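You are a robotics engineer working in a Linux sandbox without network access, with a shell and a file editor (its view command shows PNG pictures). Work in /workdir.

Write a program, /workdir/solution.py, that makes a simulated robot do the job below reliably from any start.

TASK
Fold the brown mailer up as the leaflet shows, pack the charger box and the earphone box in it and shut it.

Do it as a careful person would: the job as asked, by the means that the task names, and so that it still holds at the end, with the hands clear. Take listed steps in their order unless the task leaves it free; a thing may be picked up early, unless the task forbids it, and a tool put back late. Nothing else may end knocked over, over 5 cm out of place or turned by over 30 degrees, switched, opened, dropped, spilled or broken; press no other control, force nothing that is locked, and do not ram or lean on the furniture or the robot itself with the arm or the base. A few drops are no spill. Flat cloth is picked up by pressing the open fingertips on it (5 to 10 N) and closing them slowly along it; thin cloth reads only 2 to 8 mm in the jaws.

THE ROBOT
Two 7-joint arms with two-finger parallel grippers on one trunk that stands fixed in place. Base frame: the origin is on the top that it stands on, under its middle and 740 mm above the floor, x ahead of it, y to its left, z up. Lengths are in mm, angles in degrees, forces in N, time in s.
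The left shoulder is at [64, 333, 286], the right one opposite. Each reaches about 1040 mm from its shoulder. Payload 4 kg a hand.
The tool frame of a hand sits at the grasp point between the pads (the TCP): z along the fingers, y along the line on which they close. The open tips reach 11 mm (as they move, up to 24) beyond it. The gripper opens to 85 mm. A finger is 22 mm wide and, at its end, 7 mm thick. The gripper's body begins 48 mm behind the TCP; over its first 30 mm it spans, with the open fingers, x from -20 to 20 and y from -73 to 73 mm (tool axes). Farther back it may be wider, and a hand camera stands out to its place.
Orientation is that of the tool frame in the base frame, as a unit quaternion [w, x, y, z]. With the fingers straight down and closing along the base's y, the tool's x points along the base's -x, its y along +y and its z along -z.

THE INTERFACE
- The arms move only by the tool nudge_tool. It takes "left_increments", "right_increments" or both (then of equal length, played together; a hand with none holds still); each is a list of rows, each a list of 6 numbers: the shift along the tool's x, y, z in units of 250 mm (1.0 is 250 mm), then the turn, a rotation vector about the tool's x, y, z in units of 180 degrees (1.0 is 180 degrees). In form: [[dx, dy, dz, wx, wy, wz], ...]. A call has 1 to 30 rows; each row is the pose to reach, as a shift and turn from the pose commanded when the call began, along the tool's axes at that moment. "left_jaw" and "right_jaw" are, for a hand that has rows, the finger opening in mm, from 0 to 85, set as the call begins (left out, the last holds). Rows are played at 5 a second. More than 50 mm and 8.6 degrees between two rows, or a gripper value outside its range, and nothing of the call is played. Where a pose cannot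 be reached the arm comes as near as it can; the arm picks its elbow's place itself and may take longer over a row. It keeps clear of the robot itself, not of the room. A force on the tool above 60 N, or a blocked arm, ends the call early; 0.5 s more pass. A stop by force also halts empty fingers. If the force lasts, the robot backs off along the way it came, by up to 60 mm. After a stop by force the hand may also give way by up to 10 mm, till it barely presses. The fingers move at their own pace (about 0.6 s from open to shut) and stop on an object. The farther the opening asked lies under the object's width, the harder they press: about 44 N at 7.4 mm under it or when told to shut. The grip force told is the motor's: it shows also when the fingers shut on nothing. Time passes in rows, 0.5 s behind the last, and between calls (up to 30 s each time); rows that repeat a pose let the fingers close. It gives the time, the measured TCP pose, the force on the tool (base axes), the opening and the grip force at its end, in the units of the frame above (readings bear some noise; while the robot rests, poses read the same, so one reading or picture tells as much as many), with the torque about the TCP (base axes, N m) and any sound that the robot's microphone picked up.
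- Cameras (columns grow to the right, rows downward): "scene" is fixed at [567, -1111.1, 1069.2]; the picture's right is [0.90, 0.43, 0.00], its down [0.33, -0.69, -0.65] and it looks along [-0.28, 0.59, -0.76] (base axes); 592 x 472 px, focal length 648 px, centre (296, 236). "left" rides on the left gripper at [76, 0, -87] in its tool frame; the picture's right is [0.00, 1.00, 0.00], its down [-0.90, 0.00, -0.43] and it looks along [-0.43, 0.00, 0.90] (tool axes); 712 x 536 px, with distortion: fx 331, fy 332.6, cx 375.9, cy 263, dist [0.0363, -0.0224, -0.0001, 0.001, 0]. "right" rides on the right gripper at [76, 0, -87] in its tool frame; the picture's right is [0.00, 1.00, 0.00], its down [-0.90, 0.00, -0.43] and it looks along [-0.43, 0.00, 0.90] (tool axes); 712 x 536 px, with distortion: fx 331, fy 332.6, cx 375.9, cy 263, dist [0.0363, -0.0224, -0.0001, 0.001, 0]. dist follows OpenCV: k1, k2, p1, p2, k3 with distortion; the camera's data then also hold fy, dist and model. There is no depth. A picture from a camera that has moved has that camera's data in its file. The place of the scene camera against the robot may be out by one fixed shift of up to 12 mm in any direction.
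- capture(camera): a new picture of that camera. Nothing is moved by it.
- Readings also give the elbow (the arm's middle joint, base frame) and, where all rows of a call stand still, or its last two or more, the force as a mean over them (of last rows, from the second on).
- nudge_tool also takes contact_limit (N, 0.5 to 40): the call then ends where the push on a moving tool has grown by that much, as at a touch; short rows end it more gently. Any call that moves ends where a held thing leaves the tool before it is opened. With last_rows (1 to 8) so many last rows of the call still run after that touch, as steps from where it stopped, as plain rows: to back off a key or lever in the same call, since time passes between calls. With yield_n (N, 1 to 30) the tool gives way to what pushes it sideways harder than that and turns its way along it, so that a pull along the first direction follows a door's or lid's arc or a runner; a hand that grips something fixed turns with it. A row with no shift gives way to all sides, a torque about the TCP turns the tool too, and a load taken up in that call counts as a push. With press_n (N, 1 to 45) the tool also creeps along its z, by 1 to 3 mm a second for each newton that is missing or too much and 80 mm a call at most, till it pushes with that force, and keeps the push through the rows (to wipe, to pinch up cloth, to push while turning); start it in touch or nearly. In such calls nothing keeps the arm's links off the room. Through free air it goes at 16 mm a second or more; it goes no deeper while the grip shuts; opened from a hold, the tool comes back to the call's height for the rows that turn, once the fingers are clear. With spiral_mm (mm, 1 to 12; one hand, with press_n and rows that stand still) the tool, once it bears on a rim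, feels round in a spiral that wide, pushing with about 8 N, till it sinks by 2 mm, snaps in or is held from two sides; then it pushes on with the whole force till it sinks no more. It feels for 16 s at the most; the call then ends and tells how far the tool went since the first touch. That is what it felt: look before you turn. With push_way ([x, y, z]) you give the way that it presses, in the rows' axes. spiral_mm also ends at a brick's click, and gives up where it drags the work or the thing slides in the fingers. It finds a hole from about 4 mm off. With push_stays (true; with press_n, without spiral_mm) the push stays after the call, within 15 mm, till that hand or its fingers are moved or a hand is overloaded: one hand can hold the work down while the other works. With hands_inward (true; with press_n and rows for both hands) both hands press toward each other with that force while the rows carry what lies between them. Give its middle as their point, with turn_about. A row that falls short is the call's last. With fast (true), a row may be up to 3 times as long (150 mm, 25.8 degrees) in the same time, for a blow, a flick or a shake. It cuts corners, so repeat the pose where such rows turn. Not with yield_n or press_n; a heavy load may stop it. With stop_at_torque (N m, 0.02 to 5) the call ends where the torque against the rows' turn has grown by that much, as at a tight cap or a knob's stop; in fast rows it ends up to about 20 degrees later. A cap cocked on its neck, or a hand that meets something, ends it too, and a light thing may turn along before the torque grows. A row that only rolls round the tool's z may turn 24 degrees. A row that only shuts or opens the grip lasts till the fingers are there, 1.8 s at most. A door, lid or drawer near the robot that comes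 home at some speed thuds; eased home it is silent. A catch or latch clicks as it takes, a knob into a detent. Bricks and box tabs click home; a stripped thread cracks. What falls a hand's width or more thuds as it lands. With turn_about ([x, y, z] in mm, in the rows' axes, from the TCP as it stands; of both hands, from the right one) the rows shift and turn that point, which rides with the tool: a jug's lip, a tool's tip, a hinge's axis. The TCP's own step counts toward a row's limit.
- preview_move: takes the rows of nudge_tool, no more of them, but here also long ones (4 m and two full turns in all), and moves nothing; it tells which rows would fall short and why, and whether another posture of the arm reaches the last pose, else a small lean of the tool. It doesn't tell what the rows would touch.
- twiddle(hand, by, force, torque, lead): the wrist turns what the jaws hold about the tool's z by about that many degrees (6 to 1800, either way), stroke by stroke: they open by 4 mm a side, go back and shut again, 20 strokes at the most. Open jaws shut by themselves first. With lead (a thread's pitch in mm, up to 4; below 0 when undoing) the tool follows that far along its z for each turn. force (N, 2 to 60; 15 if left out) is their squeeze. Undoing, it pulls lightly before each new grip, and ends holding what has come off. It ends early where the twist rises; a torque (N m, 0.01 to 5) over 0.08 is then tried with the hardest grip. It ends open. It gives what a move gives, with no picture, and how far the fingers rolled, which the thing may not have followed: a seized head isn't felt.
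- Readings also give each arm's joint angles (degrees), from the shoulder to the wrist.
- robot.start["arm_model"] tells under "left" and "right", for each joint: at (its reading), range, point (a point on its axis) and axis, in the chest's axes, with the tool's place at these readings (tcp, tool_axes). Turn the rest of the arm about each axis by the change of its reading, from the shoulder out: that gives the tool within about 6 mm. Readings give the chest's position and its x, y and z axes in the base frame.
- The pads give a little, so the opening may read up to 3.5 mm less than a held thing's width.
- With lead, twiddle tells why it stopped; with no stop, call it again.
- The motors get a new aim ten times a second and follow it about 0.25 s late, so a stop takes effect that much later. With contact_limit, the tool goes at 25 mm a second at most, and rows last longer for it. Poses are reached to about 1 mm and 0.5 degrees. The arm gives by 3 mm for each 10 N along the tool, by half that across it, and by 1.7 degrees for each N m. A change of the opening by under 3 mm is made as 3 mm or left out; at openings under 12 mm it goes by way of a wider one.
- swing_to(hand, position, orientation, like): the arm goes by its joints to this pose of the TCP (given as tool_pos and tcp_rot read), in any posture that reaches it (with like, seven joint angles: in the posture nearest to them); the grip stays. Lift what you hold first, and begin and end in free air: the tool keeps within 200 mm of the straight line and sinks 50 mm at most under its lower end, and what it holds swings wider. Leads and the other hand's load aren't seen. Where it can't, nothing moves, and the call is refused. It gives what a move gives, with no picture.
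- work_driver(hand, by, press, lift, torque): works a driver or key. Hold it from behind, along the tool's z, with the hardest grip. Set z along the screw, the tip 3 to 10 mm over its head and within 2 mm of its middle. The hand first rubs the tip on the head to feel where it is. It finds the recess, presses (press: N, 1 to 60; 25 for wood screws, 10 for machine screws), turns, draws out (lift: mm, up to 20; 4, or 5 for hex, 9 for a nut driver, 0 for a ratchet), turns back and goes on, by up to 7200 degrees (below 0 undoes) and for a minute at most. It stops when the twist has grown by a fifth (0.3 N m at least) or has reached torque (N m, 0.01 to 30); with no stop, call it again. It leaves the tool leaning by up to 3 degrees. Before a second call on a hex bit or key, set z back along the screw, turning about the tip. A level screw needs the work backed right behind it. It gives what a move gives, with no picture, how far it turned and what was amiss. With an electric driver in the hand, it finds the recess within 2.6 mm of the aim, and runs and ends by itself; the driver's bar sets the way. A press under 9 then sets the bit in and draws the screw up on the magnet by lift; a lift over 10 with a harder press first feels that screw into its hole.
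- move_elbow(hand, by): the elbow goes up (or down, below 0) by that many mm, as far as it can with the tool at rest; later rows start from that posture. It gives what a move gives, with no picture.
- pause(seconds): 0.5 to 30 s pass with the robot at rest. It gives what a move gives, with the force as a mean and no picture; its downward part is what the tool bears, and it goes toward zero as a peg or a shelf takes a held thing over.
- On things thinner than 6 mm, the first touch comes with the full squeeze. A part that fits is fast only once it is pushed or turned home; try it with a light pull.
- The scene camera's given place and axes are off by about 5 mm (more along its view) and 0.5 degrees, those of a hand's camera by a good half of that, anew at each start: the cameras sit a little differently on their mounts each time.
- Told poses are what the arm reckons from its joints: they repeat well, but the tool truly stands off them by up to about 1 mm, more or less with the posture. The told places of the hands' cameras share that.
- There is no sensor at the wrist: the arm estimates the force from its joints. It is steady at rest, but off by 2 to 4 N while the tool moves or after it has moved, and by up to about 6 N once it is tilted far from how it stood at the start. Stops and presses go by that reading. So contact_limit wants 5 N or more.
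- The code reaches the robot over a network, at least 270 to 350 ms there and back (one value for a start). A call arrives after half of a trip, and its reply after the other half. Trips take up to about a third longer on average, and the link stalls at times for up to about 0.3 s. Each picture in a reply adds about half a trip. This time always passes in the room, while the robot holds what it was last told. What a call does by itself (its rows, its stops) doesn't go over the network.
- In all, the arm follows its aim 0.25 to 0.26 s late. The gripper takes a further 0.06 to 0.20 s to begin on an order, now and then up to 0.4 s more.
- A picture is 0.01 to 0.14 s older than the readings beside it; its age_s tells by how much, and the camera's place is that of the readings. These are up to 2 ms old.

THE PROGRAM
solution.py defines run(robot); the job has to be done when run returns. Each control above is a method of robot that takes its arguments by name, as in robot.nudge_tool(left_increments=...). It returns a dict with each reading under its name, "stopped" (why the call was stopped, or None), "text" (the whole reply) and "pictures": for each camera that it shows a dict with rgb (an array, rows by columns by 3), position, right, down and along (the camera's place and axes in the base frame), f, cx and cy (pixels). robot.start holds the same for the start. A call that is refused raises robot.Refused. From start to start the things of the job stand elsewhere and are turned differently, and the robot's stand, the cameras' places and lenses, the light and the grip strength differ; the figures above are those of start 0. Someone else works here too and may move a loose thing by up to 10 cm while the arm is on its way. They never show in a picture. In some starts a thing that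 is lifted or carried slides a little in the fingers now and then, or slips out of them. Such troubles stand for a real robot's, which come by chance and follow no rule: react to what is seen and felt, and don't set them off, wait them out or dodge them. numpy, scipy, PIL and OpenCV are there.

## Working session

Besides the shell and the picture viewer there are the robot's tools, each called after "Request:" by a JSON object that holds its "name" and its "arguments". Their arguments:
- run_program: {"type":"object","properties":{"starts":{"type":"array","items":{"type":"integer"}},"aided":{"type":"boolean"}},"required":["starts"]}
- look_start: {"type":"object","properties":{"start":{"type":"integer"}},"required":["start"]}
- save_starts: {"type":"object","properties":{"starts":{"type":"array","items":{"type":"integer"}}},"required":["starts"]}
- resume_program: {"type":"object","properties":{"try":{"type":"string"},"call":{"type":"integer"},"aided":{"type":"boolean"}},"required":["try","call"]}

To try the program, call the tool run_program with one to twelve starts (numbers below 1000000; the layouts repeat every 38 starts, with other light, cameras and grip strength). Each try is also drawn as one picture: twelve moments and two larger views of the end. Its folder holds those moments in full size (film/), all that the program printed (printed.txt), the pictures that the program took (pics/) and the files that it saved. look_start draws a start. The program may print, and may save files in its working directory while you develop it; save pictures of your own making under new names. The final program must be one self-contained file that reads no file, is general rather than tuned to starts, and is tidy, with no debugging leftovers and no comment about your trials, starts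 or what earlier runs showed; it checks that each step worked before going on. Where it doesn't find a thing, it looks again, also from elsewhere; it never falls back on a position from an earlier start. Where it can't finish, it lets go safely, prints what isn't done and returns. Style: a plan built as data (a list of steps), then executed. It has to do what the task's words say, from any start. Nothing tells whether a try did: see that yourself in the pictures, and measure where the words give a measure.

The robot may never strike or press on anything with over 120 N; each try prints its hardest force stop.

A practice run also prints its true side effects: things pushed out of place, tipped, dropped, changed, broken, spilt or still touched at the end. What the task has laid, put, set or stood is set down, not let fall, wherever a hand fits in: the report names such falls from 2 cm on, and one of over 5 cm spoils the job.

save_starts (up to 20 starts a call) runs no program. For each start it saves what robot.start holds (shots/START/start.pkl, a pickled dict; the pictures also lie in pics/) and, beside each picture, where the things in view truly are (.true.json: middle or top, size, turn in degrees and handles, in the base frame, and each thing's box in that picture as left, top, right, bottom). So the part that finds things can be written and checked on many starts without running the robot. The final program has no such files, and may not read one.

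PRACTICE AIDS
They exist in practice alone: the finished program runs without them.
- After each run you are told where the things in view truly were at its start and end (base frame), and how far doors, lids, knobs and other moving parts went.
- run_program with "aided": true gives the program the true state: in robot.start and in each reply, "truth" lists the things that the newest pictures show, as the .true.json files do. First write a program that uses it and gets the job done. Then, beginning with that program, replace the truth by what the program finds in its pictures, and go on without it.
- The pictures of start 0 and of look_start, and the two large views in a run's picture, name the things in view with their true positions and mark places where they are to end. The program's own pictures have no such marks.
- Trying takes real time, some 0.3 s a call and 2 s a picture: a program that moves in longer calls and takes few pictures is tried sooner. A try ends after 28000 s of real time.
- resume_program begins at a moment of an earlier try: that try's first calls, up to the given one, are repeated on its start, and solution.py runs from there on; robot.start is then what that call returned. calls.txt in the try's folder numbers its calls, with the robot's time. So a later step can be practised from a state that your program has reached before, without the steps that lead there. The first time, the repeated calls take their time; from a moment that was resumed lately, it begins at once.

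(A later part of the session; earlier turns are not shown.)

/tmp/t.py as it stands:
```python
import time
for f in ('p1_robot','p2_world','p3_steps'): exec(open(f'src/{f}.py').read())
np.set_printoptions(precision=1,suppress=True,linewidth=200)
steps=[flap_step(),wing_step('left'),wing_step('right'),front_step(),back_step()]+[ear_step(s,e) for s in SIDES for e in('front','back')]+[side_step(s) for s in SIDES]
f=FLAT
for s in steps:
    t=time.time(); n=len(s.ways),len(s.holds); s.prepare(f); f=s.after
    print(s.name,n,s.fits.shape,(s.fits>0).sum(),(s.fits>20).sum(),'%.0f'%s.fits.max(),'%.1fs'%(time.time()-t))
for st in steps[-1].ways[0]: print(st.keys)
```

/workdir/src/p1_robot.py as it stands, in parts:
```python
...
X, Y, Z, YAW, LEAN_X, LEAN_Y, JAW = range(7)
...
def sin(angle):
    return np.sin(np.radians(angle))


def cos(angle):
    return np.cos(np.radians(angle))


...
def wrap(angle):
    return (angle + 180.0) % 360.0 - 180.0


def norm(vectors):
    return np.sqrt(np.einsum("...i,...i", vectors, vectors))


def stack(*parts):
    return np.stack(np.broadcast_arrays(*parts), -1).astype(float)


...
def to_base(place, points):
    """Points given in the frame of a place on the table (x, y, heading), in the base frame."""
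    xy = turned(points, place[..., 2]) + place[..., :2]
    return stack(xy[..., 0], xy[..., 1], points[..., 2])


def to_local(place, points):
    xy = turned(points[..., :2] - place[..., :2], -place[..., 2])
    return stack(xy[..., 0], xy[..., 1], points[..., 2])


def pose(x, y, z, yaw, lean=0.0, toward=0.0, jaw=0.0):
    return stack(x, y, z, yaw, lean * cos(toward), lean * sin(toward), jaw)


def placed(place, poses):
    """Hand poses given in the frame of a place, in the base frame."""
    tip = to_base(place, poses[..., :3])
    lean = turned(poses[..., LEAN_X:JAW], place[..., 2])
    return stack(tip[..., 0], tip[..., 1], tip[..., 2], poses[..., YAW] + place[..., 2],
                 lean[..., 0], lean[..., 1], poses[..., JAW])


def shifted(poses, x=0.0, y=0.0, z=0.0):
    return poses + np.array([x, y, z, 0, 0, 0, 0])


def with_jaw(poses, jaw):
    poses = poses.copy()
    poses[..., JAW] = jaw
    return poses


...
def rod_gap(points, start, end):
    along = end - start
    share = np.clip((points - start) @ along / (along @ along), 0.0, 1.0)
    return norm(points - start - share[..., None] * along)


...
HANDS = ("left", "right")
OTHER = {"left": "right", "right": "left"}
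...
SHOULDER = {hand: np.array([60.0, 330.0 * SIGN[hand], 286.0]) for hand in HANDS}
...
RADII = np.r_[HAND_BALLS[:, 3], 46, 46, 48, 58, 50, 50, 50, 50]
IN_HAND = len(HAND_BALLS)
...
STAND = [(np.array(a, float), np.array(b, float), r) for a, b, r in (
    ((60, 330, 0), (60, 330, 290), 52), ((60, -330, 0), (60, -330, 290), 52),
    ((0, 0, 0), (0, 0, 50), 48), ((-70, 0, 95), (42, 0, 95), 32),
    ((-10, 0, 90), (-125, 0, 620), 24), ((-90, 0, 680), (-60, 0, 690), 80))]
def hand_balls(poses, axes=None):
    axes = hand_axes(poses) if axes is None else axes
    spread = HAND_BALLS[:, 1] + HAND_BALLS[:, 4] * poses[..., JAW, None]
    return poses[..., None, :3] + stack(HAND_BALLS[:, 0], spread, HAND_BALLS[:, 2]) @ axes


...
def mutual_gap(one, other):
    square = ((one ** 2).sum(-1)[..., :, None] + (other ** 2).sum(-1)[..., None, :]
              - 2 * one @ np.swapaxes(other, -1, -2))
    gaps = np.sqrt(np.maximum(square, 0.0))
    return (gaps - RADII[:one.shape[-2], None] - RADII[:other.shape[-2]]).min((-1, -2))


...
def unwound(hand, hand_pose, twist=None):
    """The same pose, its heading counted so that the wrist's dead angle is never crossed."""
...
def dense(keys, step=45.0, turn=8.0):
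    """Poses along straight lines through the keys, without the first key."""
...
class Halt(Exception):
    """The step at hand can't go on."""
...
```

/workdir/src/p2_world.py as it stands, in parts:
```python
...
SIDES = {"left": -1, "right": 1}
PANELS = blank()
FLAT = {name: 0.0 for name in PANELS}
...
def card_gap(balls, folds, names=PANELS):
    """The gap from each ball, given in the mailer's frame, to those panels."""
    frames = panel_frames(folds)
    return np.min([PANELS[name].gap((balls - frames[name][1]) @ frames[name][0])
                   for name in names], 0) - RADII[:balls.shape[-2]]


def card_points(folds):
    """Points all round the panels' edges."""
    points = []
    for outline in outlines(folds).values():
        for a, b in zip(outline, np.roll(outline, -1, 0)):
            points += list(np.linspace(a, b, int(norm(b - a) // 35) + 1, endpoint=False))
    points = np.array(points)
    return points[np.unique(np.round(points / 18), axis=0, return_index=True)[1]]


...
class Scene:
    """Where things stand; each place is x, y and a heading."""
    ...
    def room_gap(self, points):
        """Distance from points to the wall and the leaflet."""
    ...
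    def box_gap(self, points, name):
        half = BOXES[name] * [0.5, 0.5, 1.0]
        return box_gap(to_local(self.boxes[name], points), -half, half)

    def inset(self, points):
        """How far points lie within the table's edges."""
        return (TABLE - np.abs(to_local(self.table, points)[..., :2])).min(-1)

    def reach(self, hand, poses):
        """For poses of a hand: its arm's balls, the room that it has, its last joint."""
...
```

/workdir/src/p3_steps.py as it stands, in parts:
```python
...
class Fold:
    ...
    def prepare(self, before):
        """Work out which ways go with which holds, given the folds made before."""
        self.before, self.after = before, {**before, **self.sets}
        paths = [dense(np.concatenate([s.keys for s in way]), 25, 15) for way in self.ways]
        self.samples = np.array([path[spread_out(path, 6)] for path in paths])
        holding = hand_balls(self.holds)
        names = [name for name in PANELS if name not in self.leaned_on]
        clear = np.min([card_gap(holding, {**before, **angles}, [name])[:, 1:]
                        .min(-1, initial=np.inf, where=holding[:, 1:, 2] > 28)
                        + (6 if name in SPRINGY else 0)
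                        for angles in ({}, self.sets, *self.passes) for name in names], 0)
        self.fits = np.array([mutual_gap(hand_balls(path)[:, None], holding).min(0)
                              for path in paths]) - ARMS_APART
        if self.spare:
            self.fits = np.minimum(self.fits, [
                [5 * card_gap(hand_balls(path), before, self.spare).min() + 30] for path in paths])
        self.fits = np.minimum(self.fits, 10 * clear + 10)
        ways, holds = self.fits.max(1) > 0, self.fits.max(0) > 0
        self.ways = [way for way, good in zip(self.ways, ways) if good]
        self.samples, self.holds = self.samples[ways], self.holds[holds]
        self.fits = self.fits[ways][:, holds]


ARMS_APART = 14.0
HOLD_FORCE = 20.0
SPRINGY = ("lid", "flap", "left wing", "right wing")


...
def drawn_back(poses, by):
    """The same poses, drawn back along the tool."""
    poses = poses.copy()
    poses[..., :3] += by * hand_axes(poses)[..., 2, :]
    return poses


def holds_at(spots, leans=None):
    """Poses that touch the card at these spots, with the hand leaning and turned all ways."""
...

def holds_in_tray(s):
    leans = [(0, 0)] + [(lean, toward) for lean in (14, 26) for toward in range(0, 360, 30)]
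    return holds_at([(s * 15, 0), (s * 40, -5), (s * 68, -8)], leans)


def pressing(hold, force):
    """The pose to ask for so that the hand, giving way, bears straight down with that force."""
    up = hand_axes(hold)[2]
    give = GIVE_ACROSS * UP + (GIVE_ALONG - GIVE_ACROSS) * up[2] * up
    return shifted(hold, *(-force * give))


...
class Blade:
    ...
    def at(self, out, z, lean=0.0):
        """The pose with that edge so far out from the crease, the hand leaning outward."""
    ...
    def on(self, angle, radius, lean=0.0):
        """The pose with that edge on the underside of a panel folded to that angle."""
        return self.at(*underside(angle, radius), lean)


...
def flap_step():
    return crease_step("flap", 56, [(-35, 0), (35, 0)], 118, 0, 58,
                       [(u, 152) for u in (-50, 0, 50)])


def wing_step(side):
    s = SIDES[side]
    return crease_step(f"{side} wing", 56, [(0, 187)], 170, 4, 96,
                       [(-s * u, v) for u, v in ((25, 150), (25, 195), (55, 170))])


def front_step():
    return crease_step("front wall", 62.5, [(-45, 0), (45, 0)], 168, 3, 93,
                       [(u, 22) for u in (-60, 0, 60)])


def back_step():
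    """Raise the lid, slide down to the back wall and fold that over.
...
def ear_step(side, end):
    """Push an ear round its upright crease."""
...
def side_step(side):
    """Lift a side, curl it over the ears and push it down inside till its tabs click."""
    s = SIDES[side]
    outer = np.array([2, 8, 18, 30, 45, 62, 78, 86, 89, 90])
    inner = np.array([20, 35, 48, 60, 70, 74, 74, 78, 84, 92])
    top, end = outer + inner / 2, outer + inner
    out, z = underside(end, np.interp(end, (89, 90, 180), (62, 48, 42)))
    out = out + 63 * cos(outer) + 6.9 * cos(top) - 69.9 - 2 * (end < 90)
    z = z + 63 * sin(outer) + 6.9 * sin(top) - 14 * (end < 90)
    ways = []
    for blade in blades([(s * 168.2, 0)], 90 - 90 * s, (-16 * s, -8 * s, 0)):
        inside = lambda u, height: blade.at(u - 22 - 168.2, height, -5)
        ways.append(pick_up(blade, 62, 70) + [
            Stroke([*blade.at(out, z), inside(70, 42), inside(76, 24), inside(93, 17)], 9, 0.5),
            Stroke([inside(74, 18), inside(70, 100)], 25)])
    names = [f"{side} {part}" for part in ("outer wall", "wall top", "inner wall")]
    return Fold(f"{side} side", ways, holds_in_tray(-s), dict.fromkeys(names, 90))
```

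```bash
cd /workdir; cat > /tmp/t2.py <<'E'
for f in ('p1_robot','p2_world','p3_steps'): exec(open(f'src/{f}.py').read())
np.set_printoptions(precision=0,suppress=True,linewidth=200)
f={**FLAT,'flap':58,'left wing':96,'right wing':96,'front wall':93,'back wall':92,'lid':-35}
for k in PANELS:
    if 'ear' in k: f[k]=90
s=side_step('right')
print(s.ways[1][-2].keys)
path=dense(np.concatenate([x.keys for x in s.ways[1]]),25,15)
N=['front wall','back wall','lid','left wing','left front ear']
for h in holds_at([(-40,-5)],[(0,0),(14,180),(26,180),(26,210)]):
    b=hand_balls(h)
    print(h[3:6],[int(card_gap(b,f,[n]).min()) for n in N],int(mutual_gap(hand_balls(path),b).min()))
E
python3 /tmp/t2.py
```

```text
[[235.   0.  14.   0.   0.  -8.   0.]
 [222.   0.  41.   0.   0.  -8.   0.]
 [199.   0.  69.   0.   0.  -8.   0.]
 [169.   0.  88.   0.   0.  -8.   0.]
 [137.   0.  96.   0.   0.  -8.   0.]
 [107.   0.  97.   0.   0.  -8.   0.]
 [ 81.   0.  92.   0.   0.  -8.   0.]
 [ 69.   0.  84.   0.   0.  -8.   0.]
 [ 64.   0.  77.   0.   0.  -8.   0.]
 [ 62.   0.  70.   0.   0.  -8.   0.]
 [ 59.  -0.  44.   0.  -5.  -8.   0.]
 [ 65.  -0.  26.   0.  -5.  -8.   0.]
 [ 82.  -0.  19.   0.  -5.  -8.   0.]]
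[0. 0. 0.] [4, 9, 7, 14, 35] -36
[90.  0.  0.] [28, 39, -8, -3, 16] -14
[180.   0.   0.] [4, 9, 7, 14, 35] -25
[270.   0.   0.] [28, 39, 25, 14, 16] -14
[180. -14.   0.] [4, 9, 7, -2, 21] -2
[270. -14.   0.] [28, 39, 24, -11, 2] 10
[360. -14.   0.] [4, 9, 7, -2, 21] -32
[450. -14.   0.] [28, 37, -9, -11, 2] 10
[180. -26.   0.] [0, 6, 5, -12, 7] 24
[270. -26.   0.] [29, 32, 20, -11, -9] 22
[360. -26.   0.] [0, 6, 5, -12, 7] -12
[450. -26.   0.] [29, 30, -12, -16, -9] 22
[210. -23. -13.] [-3, 25, 25, 8, 7] 20
[300. -23. -13.] [-7, 43, 43, 17, -11] 22
[390. -23. -13.] [-3, 25, 25, 8, 7] -6
[480. -23. -13.] [-7, 29, 33, 19, -11] 22
```

```bash
cd /workdir; python3 - <<'E'
s=open('src/p3_steps.py').read()
a=s.index("def holds_in_tray(s):"); b=s.index("def pressing(")
s=s[:a]+'''def grips_on(name, spots, leans):
    """Poses that pinch the upright front wall or flap, leaning along it."""
    v = PANELS[name].hinge[1]
    return np.array([pose(u, v, GRIP_HEIGHT, yaw, lean, 0, GRIP_OPENING) for u in spots
                     for lean in leans for yaw in (0, 180)])


def holds_in_tray(s):
    """Holds at one end of the tray: on its floor, or by its front wall."""
    leans = [(0, 0)] + [(lean, toward) for lean in (14, 26) for toward in range(0, 360, 45)]
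    return np.r_[holds_at([(s * 40, -5), (s * 68, -8)], leans),
                 grips_on("front wall", (s * 25, s * 52), s * np.array([-10, 0, 12, 24, 36]))]


'''+s[b:]
s=s.replace("HOLD_FORCE = 20.0","HOLD_FORCE = 20.0\nGRIP_HEIGHT, GRIP_OPENING = 32.0, 34.0")
s=s.replace('''        clear = np.min([card_gap(holding, {**before, **angles}, [name])[:, 1:]
                        .min(-1, initial=np.inf, where=holding[:, 1:, 2] > 28)
                        + (6 if name in SPRINGY else 0)
                        for angles in ({}, self.sets, *self.passes) for name in names], 0)
''','''        gripped = self.holds[:, JAW] > 0
        clear = np.min([card_gap(holding, {**before, **angles}, [name])
                        .min(-1, initial=99, where=holding[..., 2] > 28)
                        + 6 * (name in SPRINGY) + 99 * (gripped & (name == "front wall"))
                        for angles in ({}, self.sets, *self.passes) for name in names], 0)
''')
s=s.replace("blade.at(u - 22 - 168.2, height, -5)","blade.at(u - 22 - 168.2, height, -4)")
open('src/p3_steps.py','w').write(s)
E
python3 /tmp/t.py | head -11
```

```text
flap (12, 204) (12, 125) 548 250 72 0.4s
left wing (12, 204) (12, 144) 786 369 82 0.3s
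right wing (12, 204) (12, 112) 525 210 63 0.3s
front wall (24, 204) (24, 127) 948 452 83 0.8s
back wall (3, 20) (3, 19) 51 30 30 0.0s
left front ear (48, 156) (21, 44) 536 192 88 0.6s
left back ear (48, 156) (8, 26) 141 35 62 0.6s
right front ear (48, 156) (21, 35) 361 150 82 0.6s
right back ear (48, 156) (8, 17) 79 25 52 0.6s
left side (6, 156) (6, 9) 25 10 34 0.2s
right side (6, 156) (4, 7) 15 4 34 0.2s
```

```bash
cd /workdir; cat > src/p4_planner.py <<'E'


# ---------------------------------------------------------------- where and how to work

AMPLE = 30.0                # room beyond this counts for little
ENOUGH = 8.0                # with this much room a step is done where the mailer lies
MOVE_COST, GRIP_COST = 700.0, 400.0
GRID_AXES = np.arange(80, 681, 40.0), np.arange(-720, 721, 40.0), np.arange(-180, 180, 15.0)
GRID = np.stack(np.meshgrid(*GRID_AXES, indexing="ij"), -1).reshape(-1, 3)
GRID_SHAPE = tuple(len(axis) for axis in GRID_AXES)
FLOOR_CORNERS = PANELS["floor"].outline * [0.8, 0.8, 1]


def in_chunks(function, items, size):
    parts = [function(items[k:k + size]) for k in range(0, max(len(items), 1), size)]
    return np.concatenate(parts)


def lying_room(scene, places, points):
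    """The room that card with these edge points has at each place."""
    raised = points[points[:, 2] > 8]

    def room(some):
        gaps = [scene.room_gap(to_base(some[:, None], points)).min(-1) - 12,
                scene.inset(to_base(some[:, None], FLOOR_CORNERS)).min(-1)]
        upright = to_base(some[:, None], raised)
        return np.min(gaps + [rod_gap(upright, a, b).min(-1, initial=999) - r - 8
                              for a, b, r in STAND[:5]], 0)
    return in_chunks(room, places, 2000)


def swept_card(step):
    """Edge points of the card on its way through a step."""
    states = [{name: angle + share * (step.after[name] - angle)
               for name, angle in step.before.items()} for share in (0, 0.2, 0.6, 1)]
    return thinned(np.concatenate([card_points(folds) for folds in states]), 24)


def best_ways(scene, step, places, held=None):
    """For each place: room, working hand, way and hold.  A hold already taken is favoured."""
    def best(some):
        found = np.zeros((len(some), 4))
        found[:, 0] = -99
        for index, hand in enumerate(HANDS):
            work, work_room, twist = scene.reach(hand, placed(some[:, None, None], step.samples))
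            work_room = np.where(np.ptp(twist, axis=-1) < 180, work_room.min(-1), -99)
            rows = np.flatnonzero(work_room.max(-1) > -10)
            holds = placed(some[rows, None], step.holds)
            hold, hold_room, _ = scene.reach(OTHER[hand], holds)
            hold_room = np.minimum(hold_room, scene.inset(holds[..., :3]) - 12)
            rooms = np.broadcast_arrays(work_room[rows, :, None], hold_room[:, None], step.fits)
            merit = (np.minimum(np.min(rooms, 0), AMPLE)
                     + 0.02 * np.minimum(rooms, 70).sum(0) - step.awkward)
            if held is not None and held[0] == OTHER[hand]:
                merit = merit + 12 * ((norm(step.holds - held[1]) < 1) & (merit > ENOUGH))
            merit = merit.reshape(len(rows), step.fits.size)
            top = np.argsort(-merit, -1)[:, :8 if len(places) > 1 else 200]
            ways, takes = np.unravel_index(top, step.fits.shape)
            line = np.arange(len(rows))[:, None]
            apart = mutual_gap(work[rows[:, None], ways], hold[line, takes, None]).min(-1)
            merit = merit[line, top] - np.maximum(AMPLE - apart + ARMS_APART, 0) + np.maximum(
                AMPLE - step.fits[ways, takes], 0)
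            pick = line[:, 0], merit.argmax(-1)
            better = merit[pick] > found[rows, 0]
            found[rows[better]] = stack(merit[pick], index, ways[pick], takes[pick])[better]
        return found

    found = np.zeros((len(places), 4))
    found[:, 0] = np.minimum(lying_room(scene, places, swept_card(step)), 99)
    rows = np.flatnonzero(found[:, 0] > -10)
    lying = found[rows, 0]
    found[rows] = in_chunks(best, places[rows], 60)
    found[rows, 0] = np.minimum(found[rows, 0], 2 * lying + 6)
    return found


def cost_of(room):
    return np.where(room > 0, 0.6 * np.maximum(AMPLE - room, 0) ** 2, np.inf)


def within_reach(scene):
    spans = np.array([norm(GRID[:, :2] - SHOULDER[hand][:2]) for hand in HANDS])
    return (spans.max(0) < 900) & (spans.min(0) > 150) & (scene.inset(GRID * [1, 1, 0]) > 45)


def outlook(scene, steps):
    """For each step and each place of the grid, what it costs to do it there and go on."""
    rows = np.flatnonzero(within_reach(scene))
    costs, onward = {}, np.zeros(len(GRID))
    for step in reversed(steps):
        cost = np.full(len(GRID), np.inf)
        cost[rows] = cost_of(step.rooms(scene, GRID[rows]))
        costs[step.name] = cost + onward
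        onward = np.minimum(costs[step.name], min(costs[step.name].min() + MOVE_COST, 1e5))
    return costs


def handles(folds):
    """The grips by which the mailer can be drawn over the table: (hand, pose) each."""
    names = ["front wall"] if folds["front wall"] > 40 else ["flap"] if folds["flap"] > 40 else []
    return [(hand, grip) for name in names for hand in HANDS
            for grip in grips_on(name, (0,), (-26, 0, 26))]


def drag_room(scene, hand, grip, places, points):
    _, room, twist = scene.reach(hand, placed(places, grip))
    return np.minimum(room, lying_room(scene, places, points) + 5), twist


def between(start, end, step=20.0, turn=6.0):
    count = int(max(norm(end[:2] - start[:2]) / step, abs(end[2] - start[2]) / turn)) + 1
    return np.linspace(start, end, count + 1)


def plan_drag(scene, costs):
    """The legs, (hand, grip, places) each, that take the mailer to the best place in reach."""
    grips, points = handles(scene.folds), card_points(scene.folds)
    rows = np.flatnonzero(scene.inset(GRID * [1, 1, 0]) > 45)
    lying = lying_room(scene, GRID[rows], points)
    rows, lying = rows[lying > 0], lying[lying > 0]
    count, places = len(rows), GRID[rows]
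    index = np.full(len(GRID), -1)
    index[rows] = np.arange(count)
    index = np.pad(index.reshape(GRID_SHAPE), ((1, 1), (1, 1), (0, 0)), constant_values=-1)
    pairs = np.concatenate([stack(index, np.roll(index, shift, (0, 1, 2))).reshape(-1, 2)
                            for shift in itertools.product((-1, 0, 1), repeat=3) if any(shift)])
    a, b = pairs[pairs.min(1) >= 0].astype(int).T
    length = lambda p, q: np.hypot(norm(p[..., :2] - q[..., :2]), 1.5 * wrap(p[..., 2] - q[..., 2]))
    source, first = count * (len(grips) + 1), length(places, scene.mailer)
    edges = []
    for layer, (hand, grip) in enumerate(grips, 1):
        _, room, twist = scene.reach(hand, placed(places, grip))
        worry = 0.4 * (1 + (np.maximum(AMPLE - np.minimum(room, lying), 0) / 12) ** 2)
        good = (room[a] > 3) & (room[b] > 3) & (np.abs(twist[a] - twist[b]) < 60)
        nodes, free = layer * count + np.arange(count), np.flatnonzero(room > 3)
        edges += [stack(nodes[a], nodes[b], length(places[a], places[b]) * worry[b])[good],
                  stack(nodes, np.arange(count), 1.0)[free],
                  stack(np.arange(count), nodes, GRIP_COST + 150 * worry)[free]]
        _, here, twist_here = scene.reach(hand, placed(scene.mailer[None], grip))
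        if here[0] > 0:
            near = free[(first[free] < 75) & (np.abs(twist[free] - twist_here) < 60)]
            edges.append(stack(source, nodes[near], first[near] + cost_of(here[0]) + 1))
    edges = np.concatenate(edges) if edges else np.zeros((0, 3))
    graph = coo_matrix((edges[:, 2], edges[:, :2].astype(int).T), (source + 1, source + 1))
    distance, previous = dijkstra(graph.tocsr(), indices=source, return_predecessors=True)
    total = distance[:count] + costs[rows]
    if not np.isfinite(total).any():
        raise Halt("there is no place within reach at which to go on")
    chain = [int(total.argmin())]
    while previous[chain[0]] != source:
        chain.insert(0, previous[chain[0]])
    legs, start = [], scene.mailer
    for layer, nodes in itertools.groupby(chain, lambda node: node // count):
        if layer:
            way = np.array([start] + [places[node % count] for node in nodes])
            way[:, 2] = np.unwrap(way[:, 2], period=360)
            legs.append((*grips[layer - 1], straightened(scene, *grips[layer - 1], way, points)))
            start = way[-1]
    return legs


def straightened(scene, hand, grip, way, points):
    """The way with its corners cut wherever that leaves as much room."""
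    rooms = drag_room(scene, hand, grip, way, points)[0]
    kept = [0]
    while kept[-1] < len(way) - 1:
        for end in range(len(way) - 1, kept[-1], -1):
            room, twist = drag_room(scene, hand, grip, between(way[kept[-1]], way[end]), points)
            if (room.min() > min(rooms[kept[-1]:end + 1].min() - 2, 20)
                    and np.abs(np.diff(twist)).max() < 60):
                break
        kept.append(end)
    return np.concatenate([between(way[i], way[j])[1:] for i, j in zip(kept, kept[1:])])


def rest_poses(hand):
    """Poses high up, all round the arm's base."""
    way = np.arange(-120, 121, 20.0)
    return np.concatenate([
        pose(SHOULDER[hand][0] + out * cos(way), SHOULDER[hand][1] + out * sin(way), z, way + yaw)
        for out, z in ((300, 400), (380, 300)) for yaw in (-80, 0, 80)])


def path_room(scene, hand, path, other, load=0.0):
    """The room along a path through free air; other holds the balls of the other arm."""
    balls, room, twist = scene.reach(hand, path)
    gaps = [room, path[:, Z] - load - 4, -99 * (np.abs(np.diff(twist, prepend=twist[0])) > 90) + 99]
    gaps[2] = np.where(gaps[2] > 0, 99, -99)
    if other is not None:
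        gaps.append(mutual_gap(balls, other) - ARMS_APART)
    low = np.concatenate([balls[:, :IN_HAND]], 1)
    if scene.mailer is not None:
        gaps.append(card_gap(to_local(scene.mailer, low), scene.folds).min(-1) - 8)
        if load:
            under = to_local(scene.mailer, path[:, None, :3])
            gaps.append(card_gap(under, scene.folds)[:, 0] + RADII[0] - 58)
    gaps += [(scene.box_gap(low, name) - RADII[:IN_HAND]).min(-1) - 5 - load for name in scene.boxes]
    return np.min(gaps, 0)


def plan_route(scene, hand, start, goal, other, load=0.0):
    """A dense path through free air, or None."""
    def raised(key, z):
        return shifted(key, z=max(z - key[Z], 0))

    def candidates():
        yield []
        for z in (110, 190, 270, 350):
            yield [raised(start, z), raised(goal, z)]
            yield [drawn_back(start, max(z - start[Z], 0)), drawn_back(goal, max(z - goal[Z], 0))]
        rests = rest_poses(hand)
        rests = rests[scene.reach(hand, rests)[1] > 10]
        rests = np.array([unwound(hand, key) for key in rests])
        for via in rests[np.argsort(norm((rests - start)[:, :4]) + norm((rests - goal)[:, :4]))][:24]:
            for z in (150, 280):
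                yield [drawn_back(start, max(z - start[Z], 0)), via,
                       drawn_back(goal, max(z - goal[Z], 0))]
        chance = np.random.default_rng(0)
        for _ in range(250):
            offsets = chance.normal(size=(2, 7)) * [70, 70, 70, 25, 10, 10, 0]
            yield [drawn_back(start, 50), raised(start, 200) + offsets[0],
                   raised(goal, 200) + offsets[1], drawn_back(goal, 50)]

    goal, best = unwound(hand, goal), (-4.0, None)
    for vias in candidates():
        keys = with_jaw(np.array([start, *vias, goal]), max(start[JAW], goal[JAW]))
        path = np.r_[keys[:1], dense(keys, 22, 8)]
        room = path_room(scene, hand, path, other, load)
        ramp = 2.0 * np.arange(len(path)) - 2
        spare = (room - np.minimum(10, np.minimum(room[0] + ramp, room[-1] + ramp[::-1]))).min()
        if spare > best[0]:
            best = spare, with_jaw(dense(keys), goal[JAW])
        if spare >= 0:
            break
    return best[1]
E
python3 - <<'E'
s=open('/workdir/src/p2_world.py').read()
s=s.replace('''    points = np.array(points)
    return points[np.unique(np.round(points / 18), axis=0, return_index=True)[1]]
''','''    return thinned(np.array(points), 18)


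def thinned(points, spacing):
    return points[np.unique(np.round(points / spacing), axis=0, return_index=True)[1]]
''')
open('/workdir/src/p2_world.py','w').write(s)
s=open('/workdir/src/p3_steps.py').read()
s=s.replace('''        self.fits = self.fits[ways][:, holds]
''','''        self.fits = self.fits[ways][:, holds]
        self.awkward = 0.05 * (norm(self.samples[..., LEAN_X:JAW]).min(-1)[:, None]
                               + norm(self.holds[:, LEAN_X:JAW]))

    def rooms(self, scene, places):
        return best_ways(scene, self, places)[:, 0]
''')
open('/workdir/src/p3_steps.py','w').write(s)
E
cat > /tmp/t3.py <<'E'
import time,sys
for f in ('p1_robot','p2_world','p3_steps','p4_planner'): exec(open(f'src/{f}.py').read())
np.set_printoptions(precision=0,suppress=True,linewidth=200)
W={6:Scene(np.array([10,100,90.]),np.array([-250,150,90.]),np.array([224,64,57.])),
   24:Scene(np.array([345,-100,-45.]),np.array([455,-26,-42.]),np.array([256,-310,-117.]))}
W[24].table=np.array([455,-26,-45.])+[-.707*230+.707*100,-.707*230-.707*100,0]
for k,sc in W.items():
  f,fr=flap_step(),front_step()
  for s in(f,fr): s.prepare(FLAT)
  r=[s.rooms(sc,sc.mailer[None])[0] for s in(f,fr)]; print(k,r)
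  first=[front_step(),flap_step(),wing_step('left'),wing_step('right')] if r[1]>r[0] else [flap_step(),wing_step('left'),wing_step('right'),front_step()]
  steps=first+[back_step()]+[ear_step(s,e) for s in SIDES for e in('front','back')]+[side_step(s) for s in ('right','left')]
  f=FLAT
  for s in steps: s.prepare(f); f=s.after
  t=time.time(); costs=outlook(sc,steps); print('outlook',time.time()-t,within_reach(sc).sum())
  for s in steps:
    b=best_ways(sc,s,sc.mailer[None])[0]
    if b[0]<ENOUGH and s is not steps[0]:
        t=time.time(); legs=plan_drag(sc,costs[s.name]); sc.mailer=legs[-1][2][-1]
        print('   drag',[(h,g[3:5],len(p),p[-1]) for h,g,p in legs],'%.1fs'%(time.time()-t))
        b=best_ways(sc,s,sc.mailer[None])[0]
    print(s.name,np.isfinite(costs[s.name]).sum(),b,s.holds[int(b[3])],s.samples[int(b[2])][-1]); sc.folds=s.after
E
python3 /tmp/t3.py
```

```text
6 [np.float64(-99.0), np.float64(31.808949322826663)]
outlook 58.023378133773804 3504
front wall 1798 [32.  0. 17.  1.] [-60.  22.   3.  90.   0.   0.   0.] [  45. -130.   95.  -90.   20.    0.    0.]
   drag [('right', array([ 0., 26.]), 15, array([240., 200., -30.]))] 0.5s
flap 1162 [31.  0.  7. 37.] [-50. 152.   8. 270.  -0. -30.   0.] [ 35. 296.  86.  90.   0.   0.   0.]
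left wing 841 [31.  0.  1. 21.] [ 25. 150.   6. 315.  11. -11.   0.] [-154.  187.   88.  180.    0.   20.    0.]
right wing 788 [32.  0.  5. 97.] [-55. 170.   6. 495.  11. -11.   0.] [154. 187.  88.   0.   0.  20.   0.]
back wall 750 [30.  0.  0.  0.] [-35. -27.   6. -90.   0. -16.   0.] [ -1. 188.  22.  90.  20.  30.   0.]
left front ear 1316 [23.  1. 17. 21.] [ 68.  -8.   6. 315.  10. -10.   0.] [-135.  -56.   89.  270.    0.  -18.    0.]
   drag [('right', array([0., 0.]), 19, array([280., 280.,  75.]))] 0.6s
left back ear 516 [30.  1.  5.  8.] [ 68.  -8.   6. 315.  10. -10.   0.] [-155.   28.   88.  270.  -19.   -7.    0.]
right front ear 1386 [32.  0.  1.  1.] [-40.  -5.   3. 270.   0.   0.   0.] [153. -35.  89.   0.  18.   0.   0.]
right back ear 547 [29.  0.  0. 14.] [-52. -56.  32. 180. -24.  -0.  34.] [162.  24.  84.   0.  26. -10.   0.]
right side 861 [30.  0.  0.  6.] [-52. -56.  32. 180. -24.  -0.  34.] [ 59.  -0. 103.   0.  -4. -16.   0.]
left side 826 [27.  1.  3.  5.] [ 52. -56.  32.   0.  24.   0.  34.] [-59.  -0. 101. 360.   4.  -0.   0.]
24 [np.float64(6.694819508556975), np.float64(-11.59844617461556)]
outlook 22.552966833114624 5352
flap 465 [ 7.  1.  7. 37.] [-50. 152.   8. 270.  -0. -30.   0.] [ 35. 296.  86.  90.   0.   0.   0.]
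   drag [('right', array([180., -26.]), 20, array([ 400., -320., -225.]))] 0.5s
left wing 337 [ 33.   1.   3. 118.] [ 55. 170.   5. 585.  11. -11.   0.] [-154.  187.   86.  180.    0.    0.    0.]
right wing 333 [ 29.   0.   7. 101.] [-55. 170.   6. 180.   0.  30.   0.] [154. 187.  88. 180.   0. -20.   0.]
front wall 501 [30.  0. 23. 24.] [-60.  22.   5. 495. -11. -11.   0.] [  45. -130.   95.   90.   20.    0.    0.]
back wall 288 [30.  1.  2. 15.] [ 35. -27.   6. -90.   0. -16.   0.] [  1. 188.  22.  90. -20.  30.   0.]
left front ear 698 [32.  1. 12. 40.] [ 52. -56.  32.   0.  24.   0.  34.] [-133.  -35.   92.  225.    0.    0.    0.]
left back ear 421 [31.  1.  5.  8.] [ 68.  -8.   6. 315.  10. -10.   0.] [-155.   28.   88.  270.  -19.   -7.    0.]
right front ear 732 [32.  0.  3. 32.] [-52. -56.  32. 180. -24.  -0.  34.] [135. -36.  92.  45.   0.   0.   0.]
right back ear 197 [26.  0.  3. 16.] [-52. -56.  32. 180. -36.  -0.  34.] [162.  24.  84. 180.  26. -10.   0.]
right side 351 [30.  0.  4.  8.] [-52. -56.  32. 180. -36.  -0.  34.] [ 59.  -0. 102. 180.  -4.  -8.   0.]
left side 546 [31.  1.  2.  5.] [ 52. -56.  32.   0.  24.   0.  34.] [-59.  -0. 101. 180.   4.  -0.   0.]
```

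```bash
cd /workdir; ls; ls src dev; wc -l src/* ; nproc; free -g
```

```text
dev
pics
runs
shots
solution.py
src
start0
dev:
e1.py
e2.py
e3.py
e4.py
e5.py
e6.py
e7.py
lay.py
lay2.py
lib0.py
vis0.py

src:
p1_robot.py
p2_world.py
p3_steps.py
p4_planner.py
  314 src/p1_robot.py
  136 src/p2_world.py
  262 src/p3_steps.py
  235 src/p4_planner.py
  947 total
2
               total        used        free      shared  buff/cache   available
Mem:               3           0           3           0           0           3
Swap:              0           0           0
```

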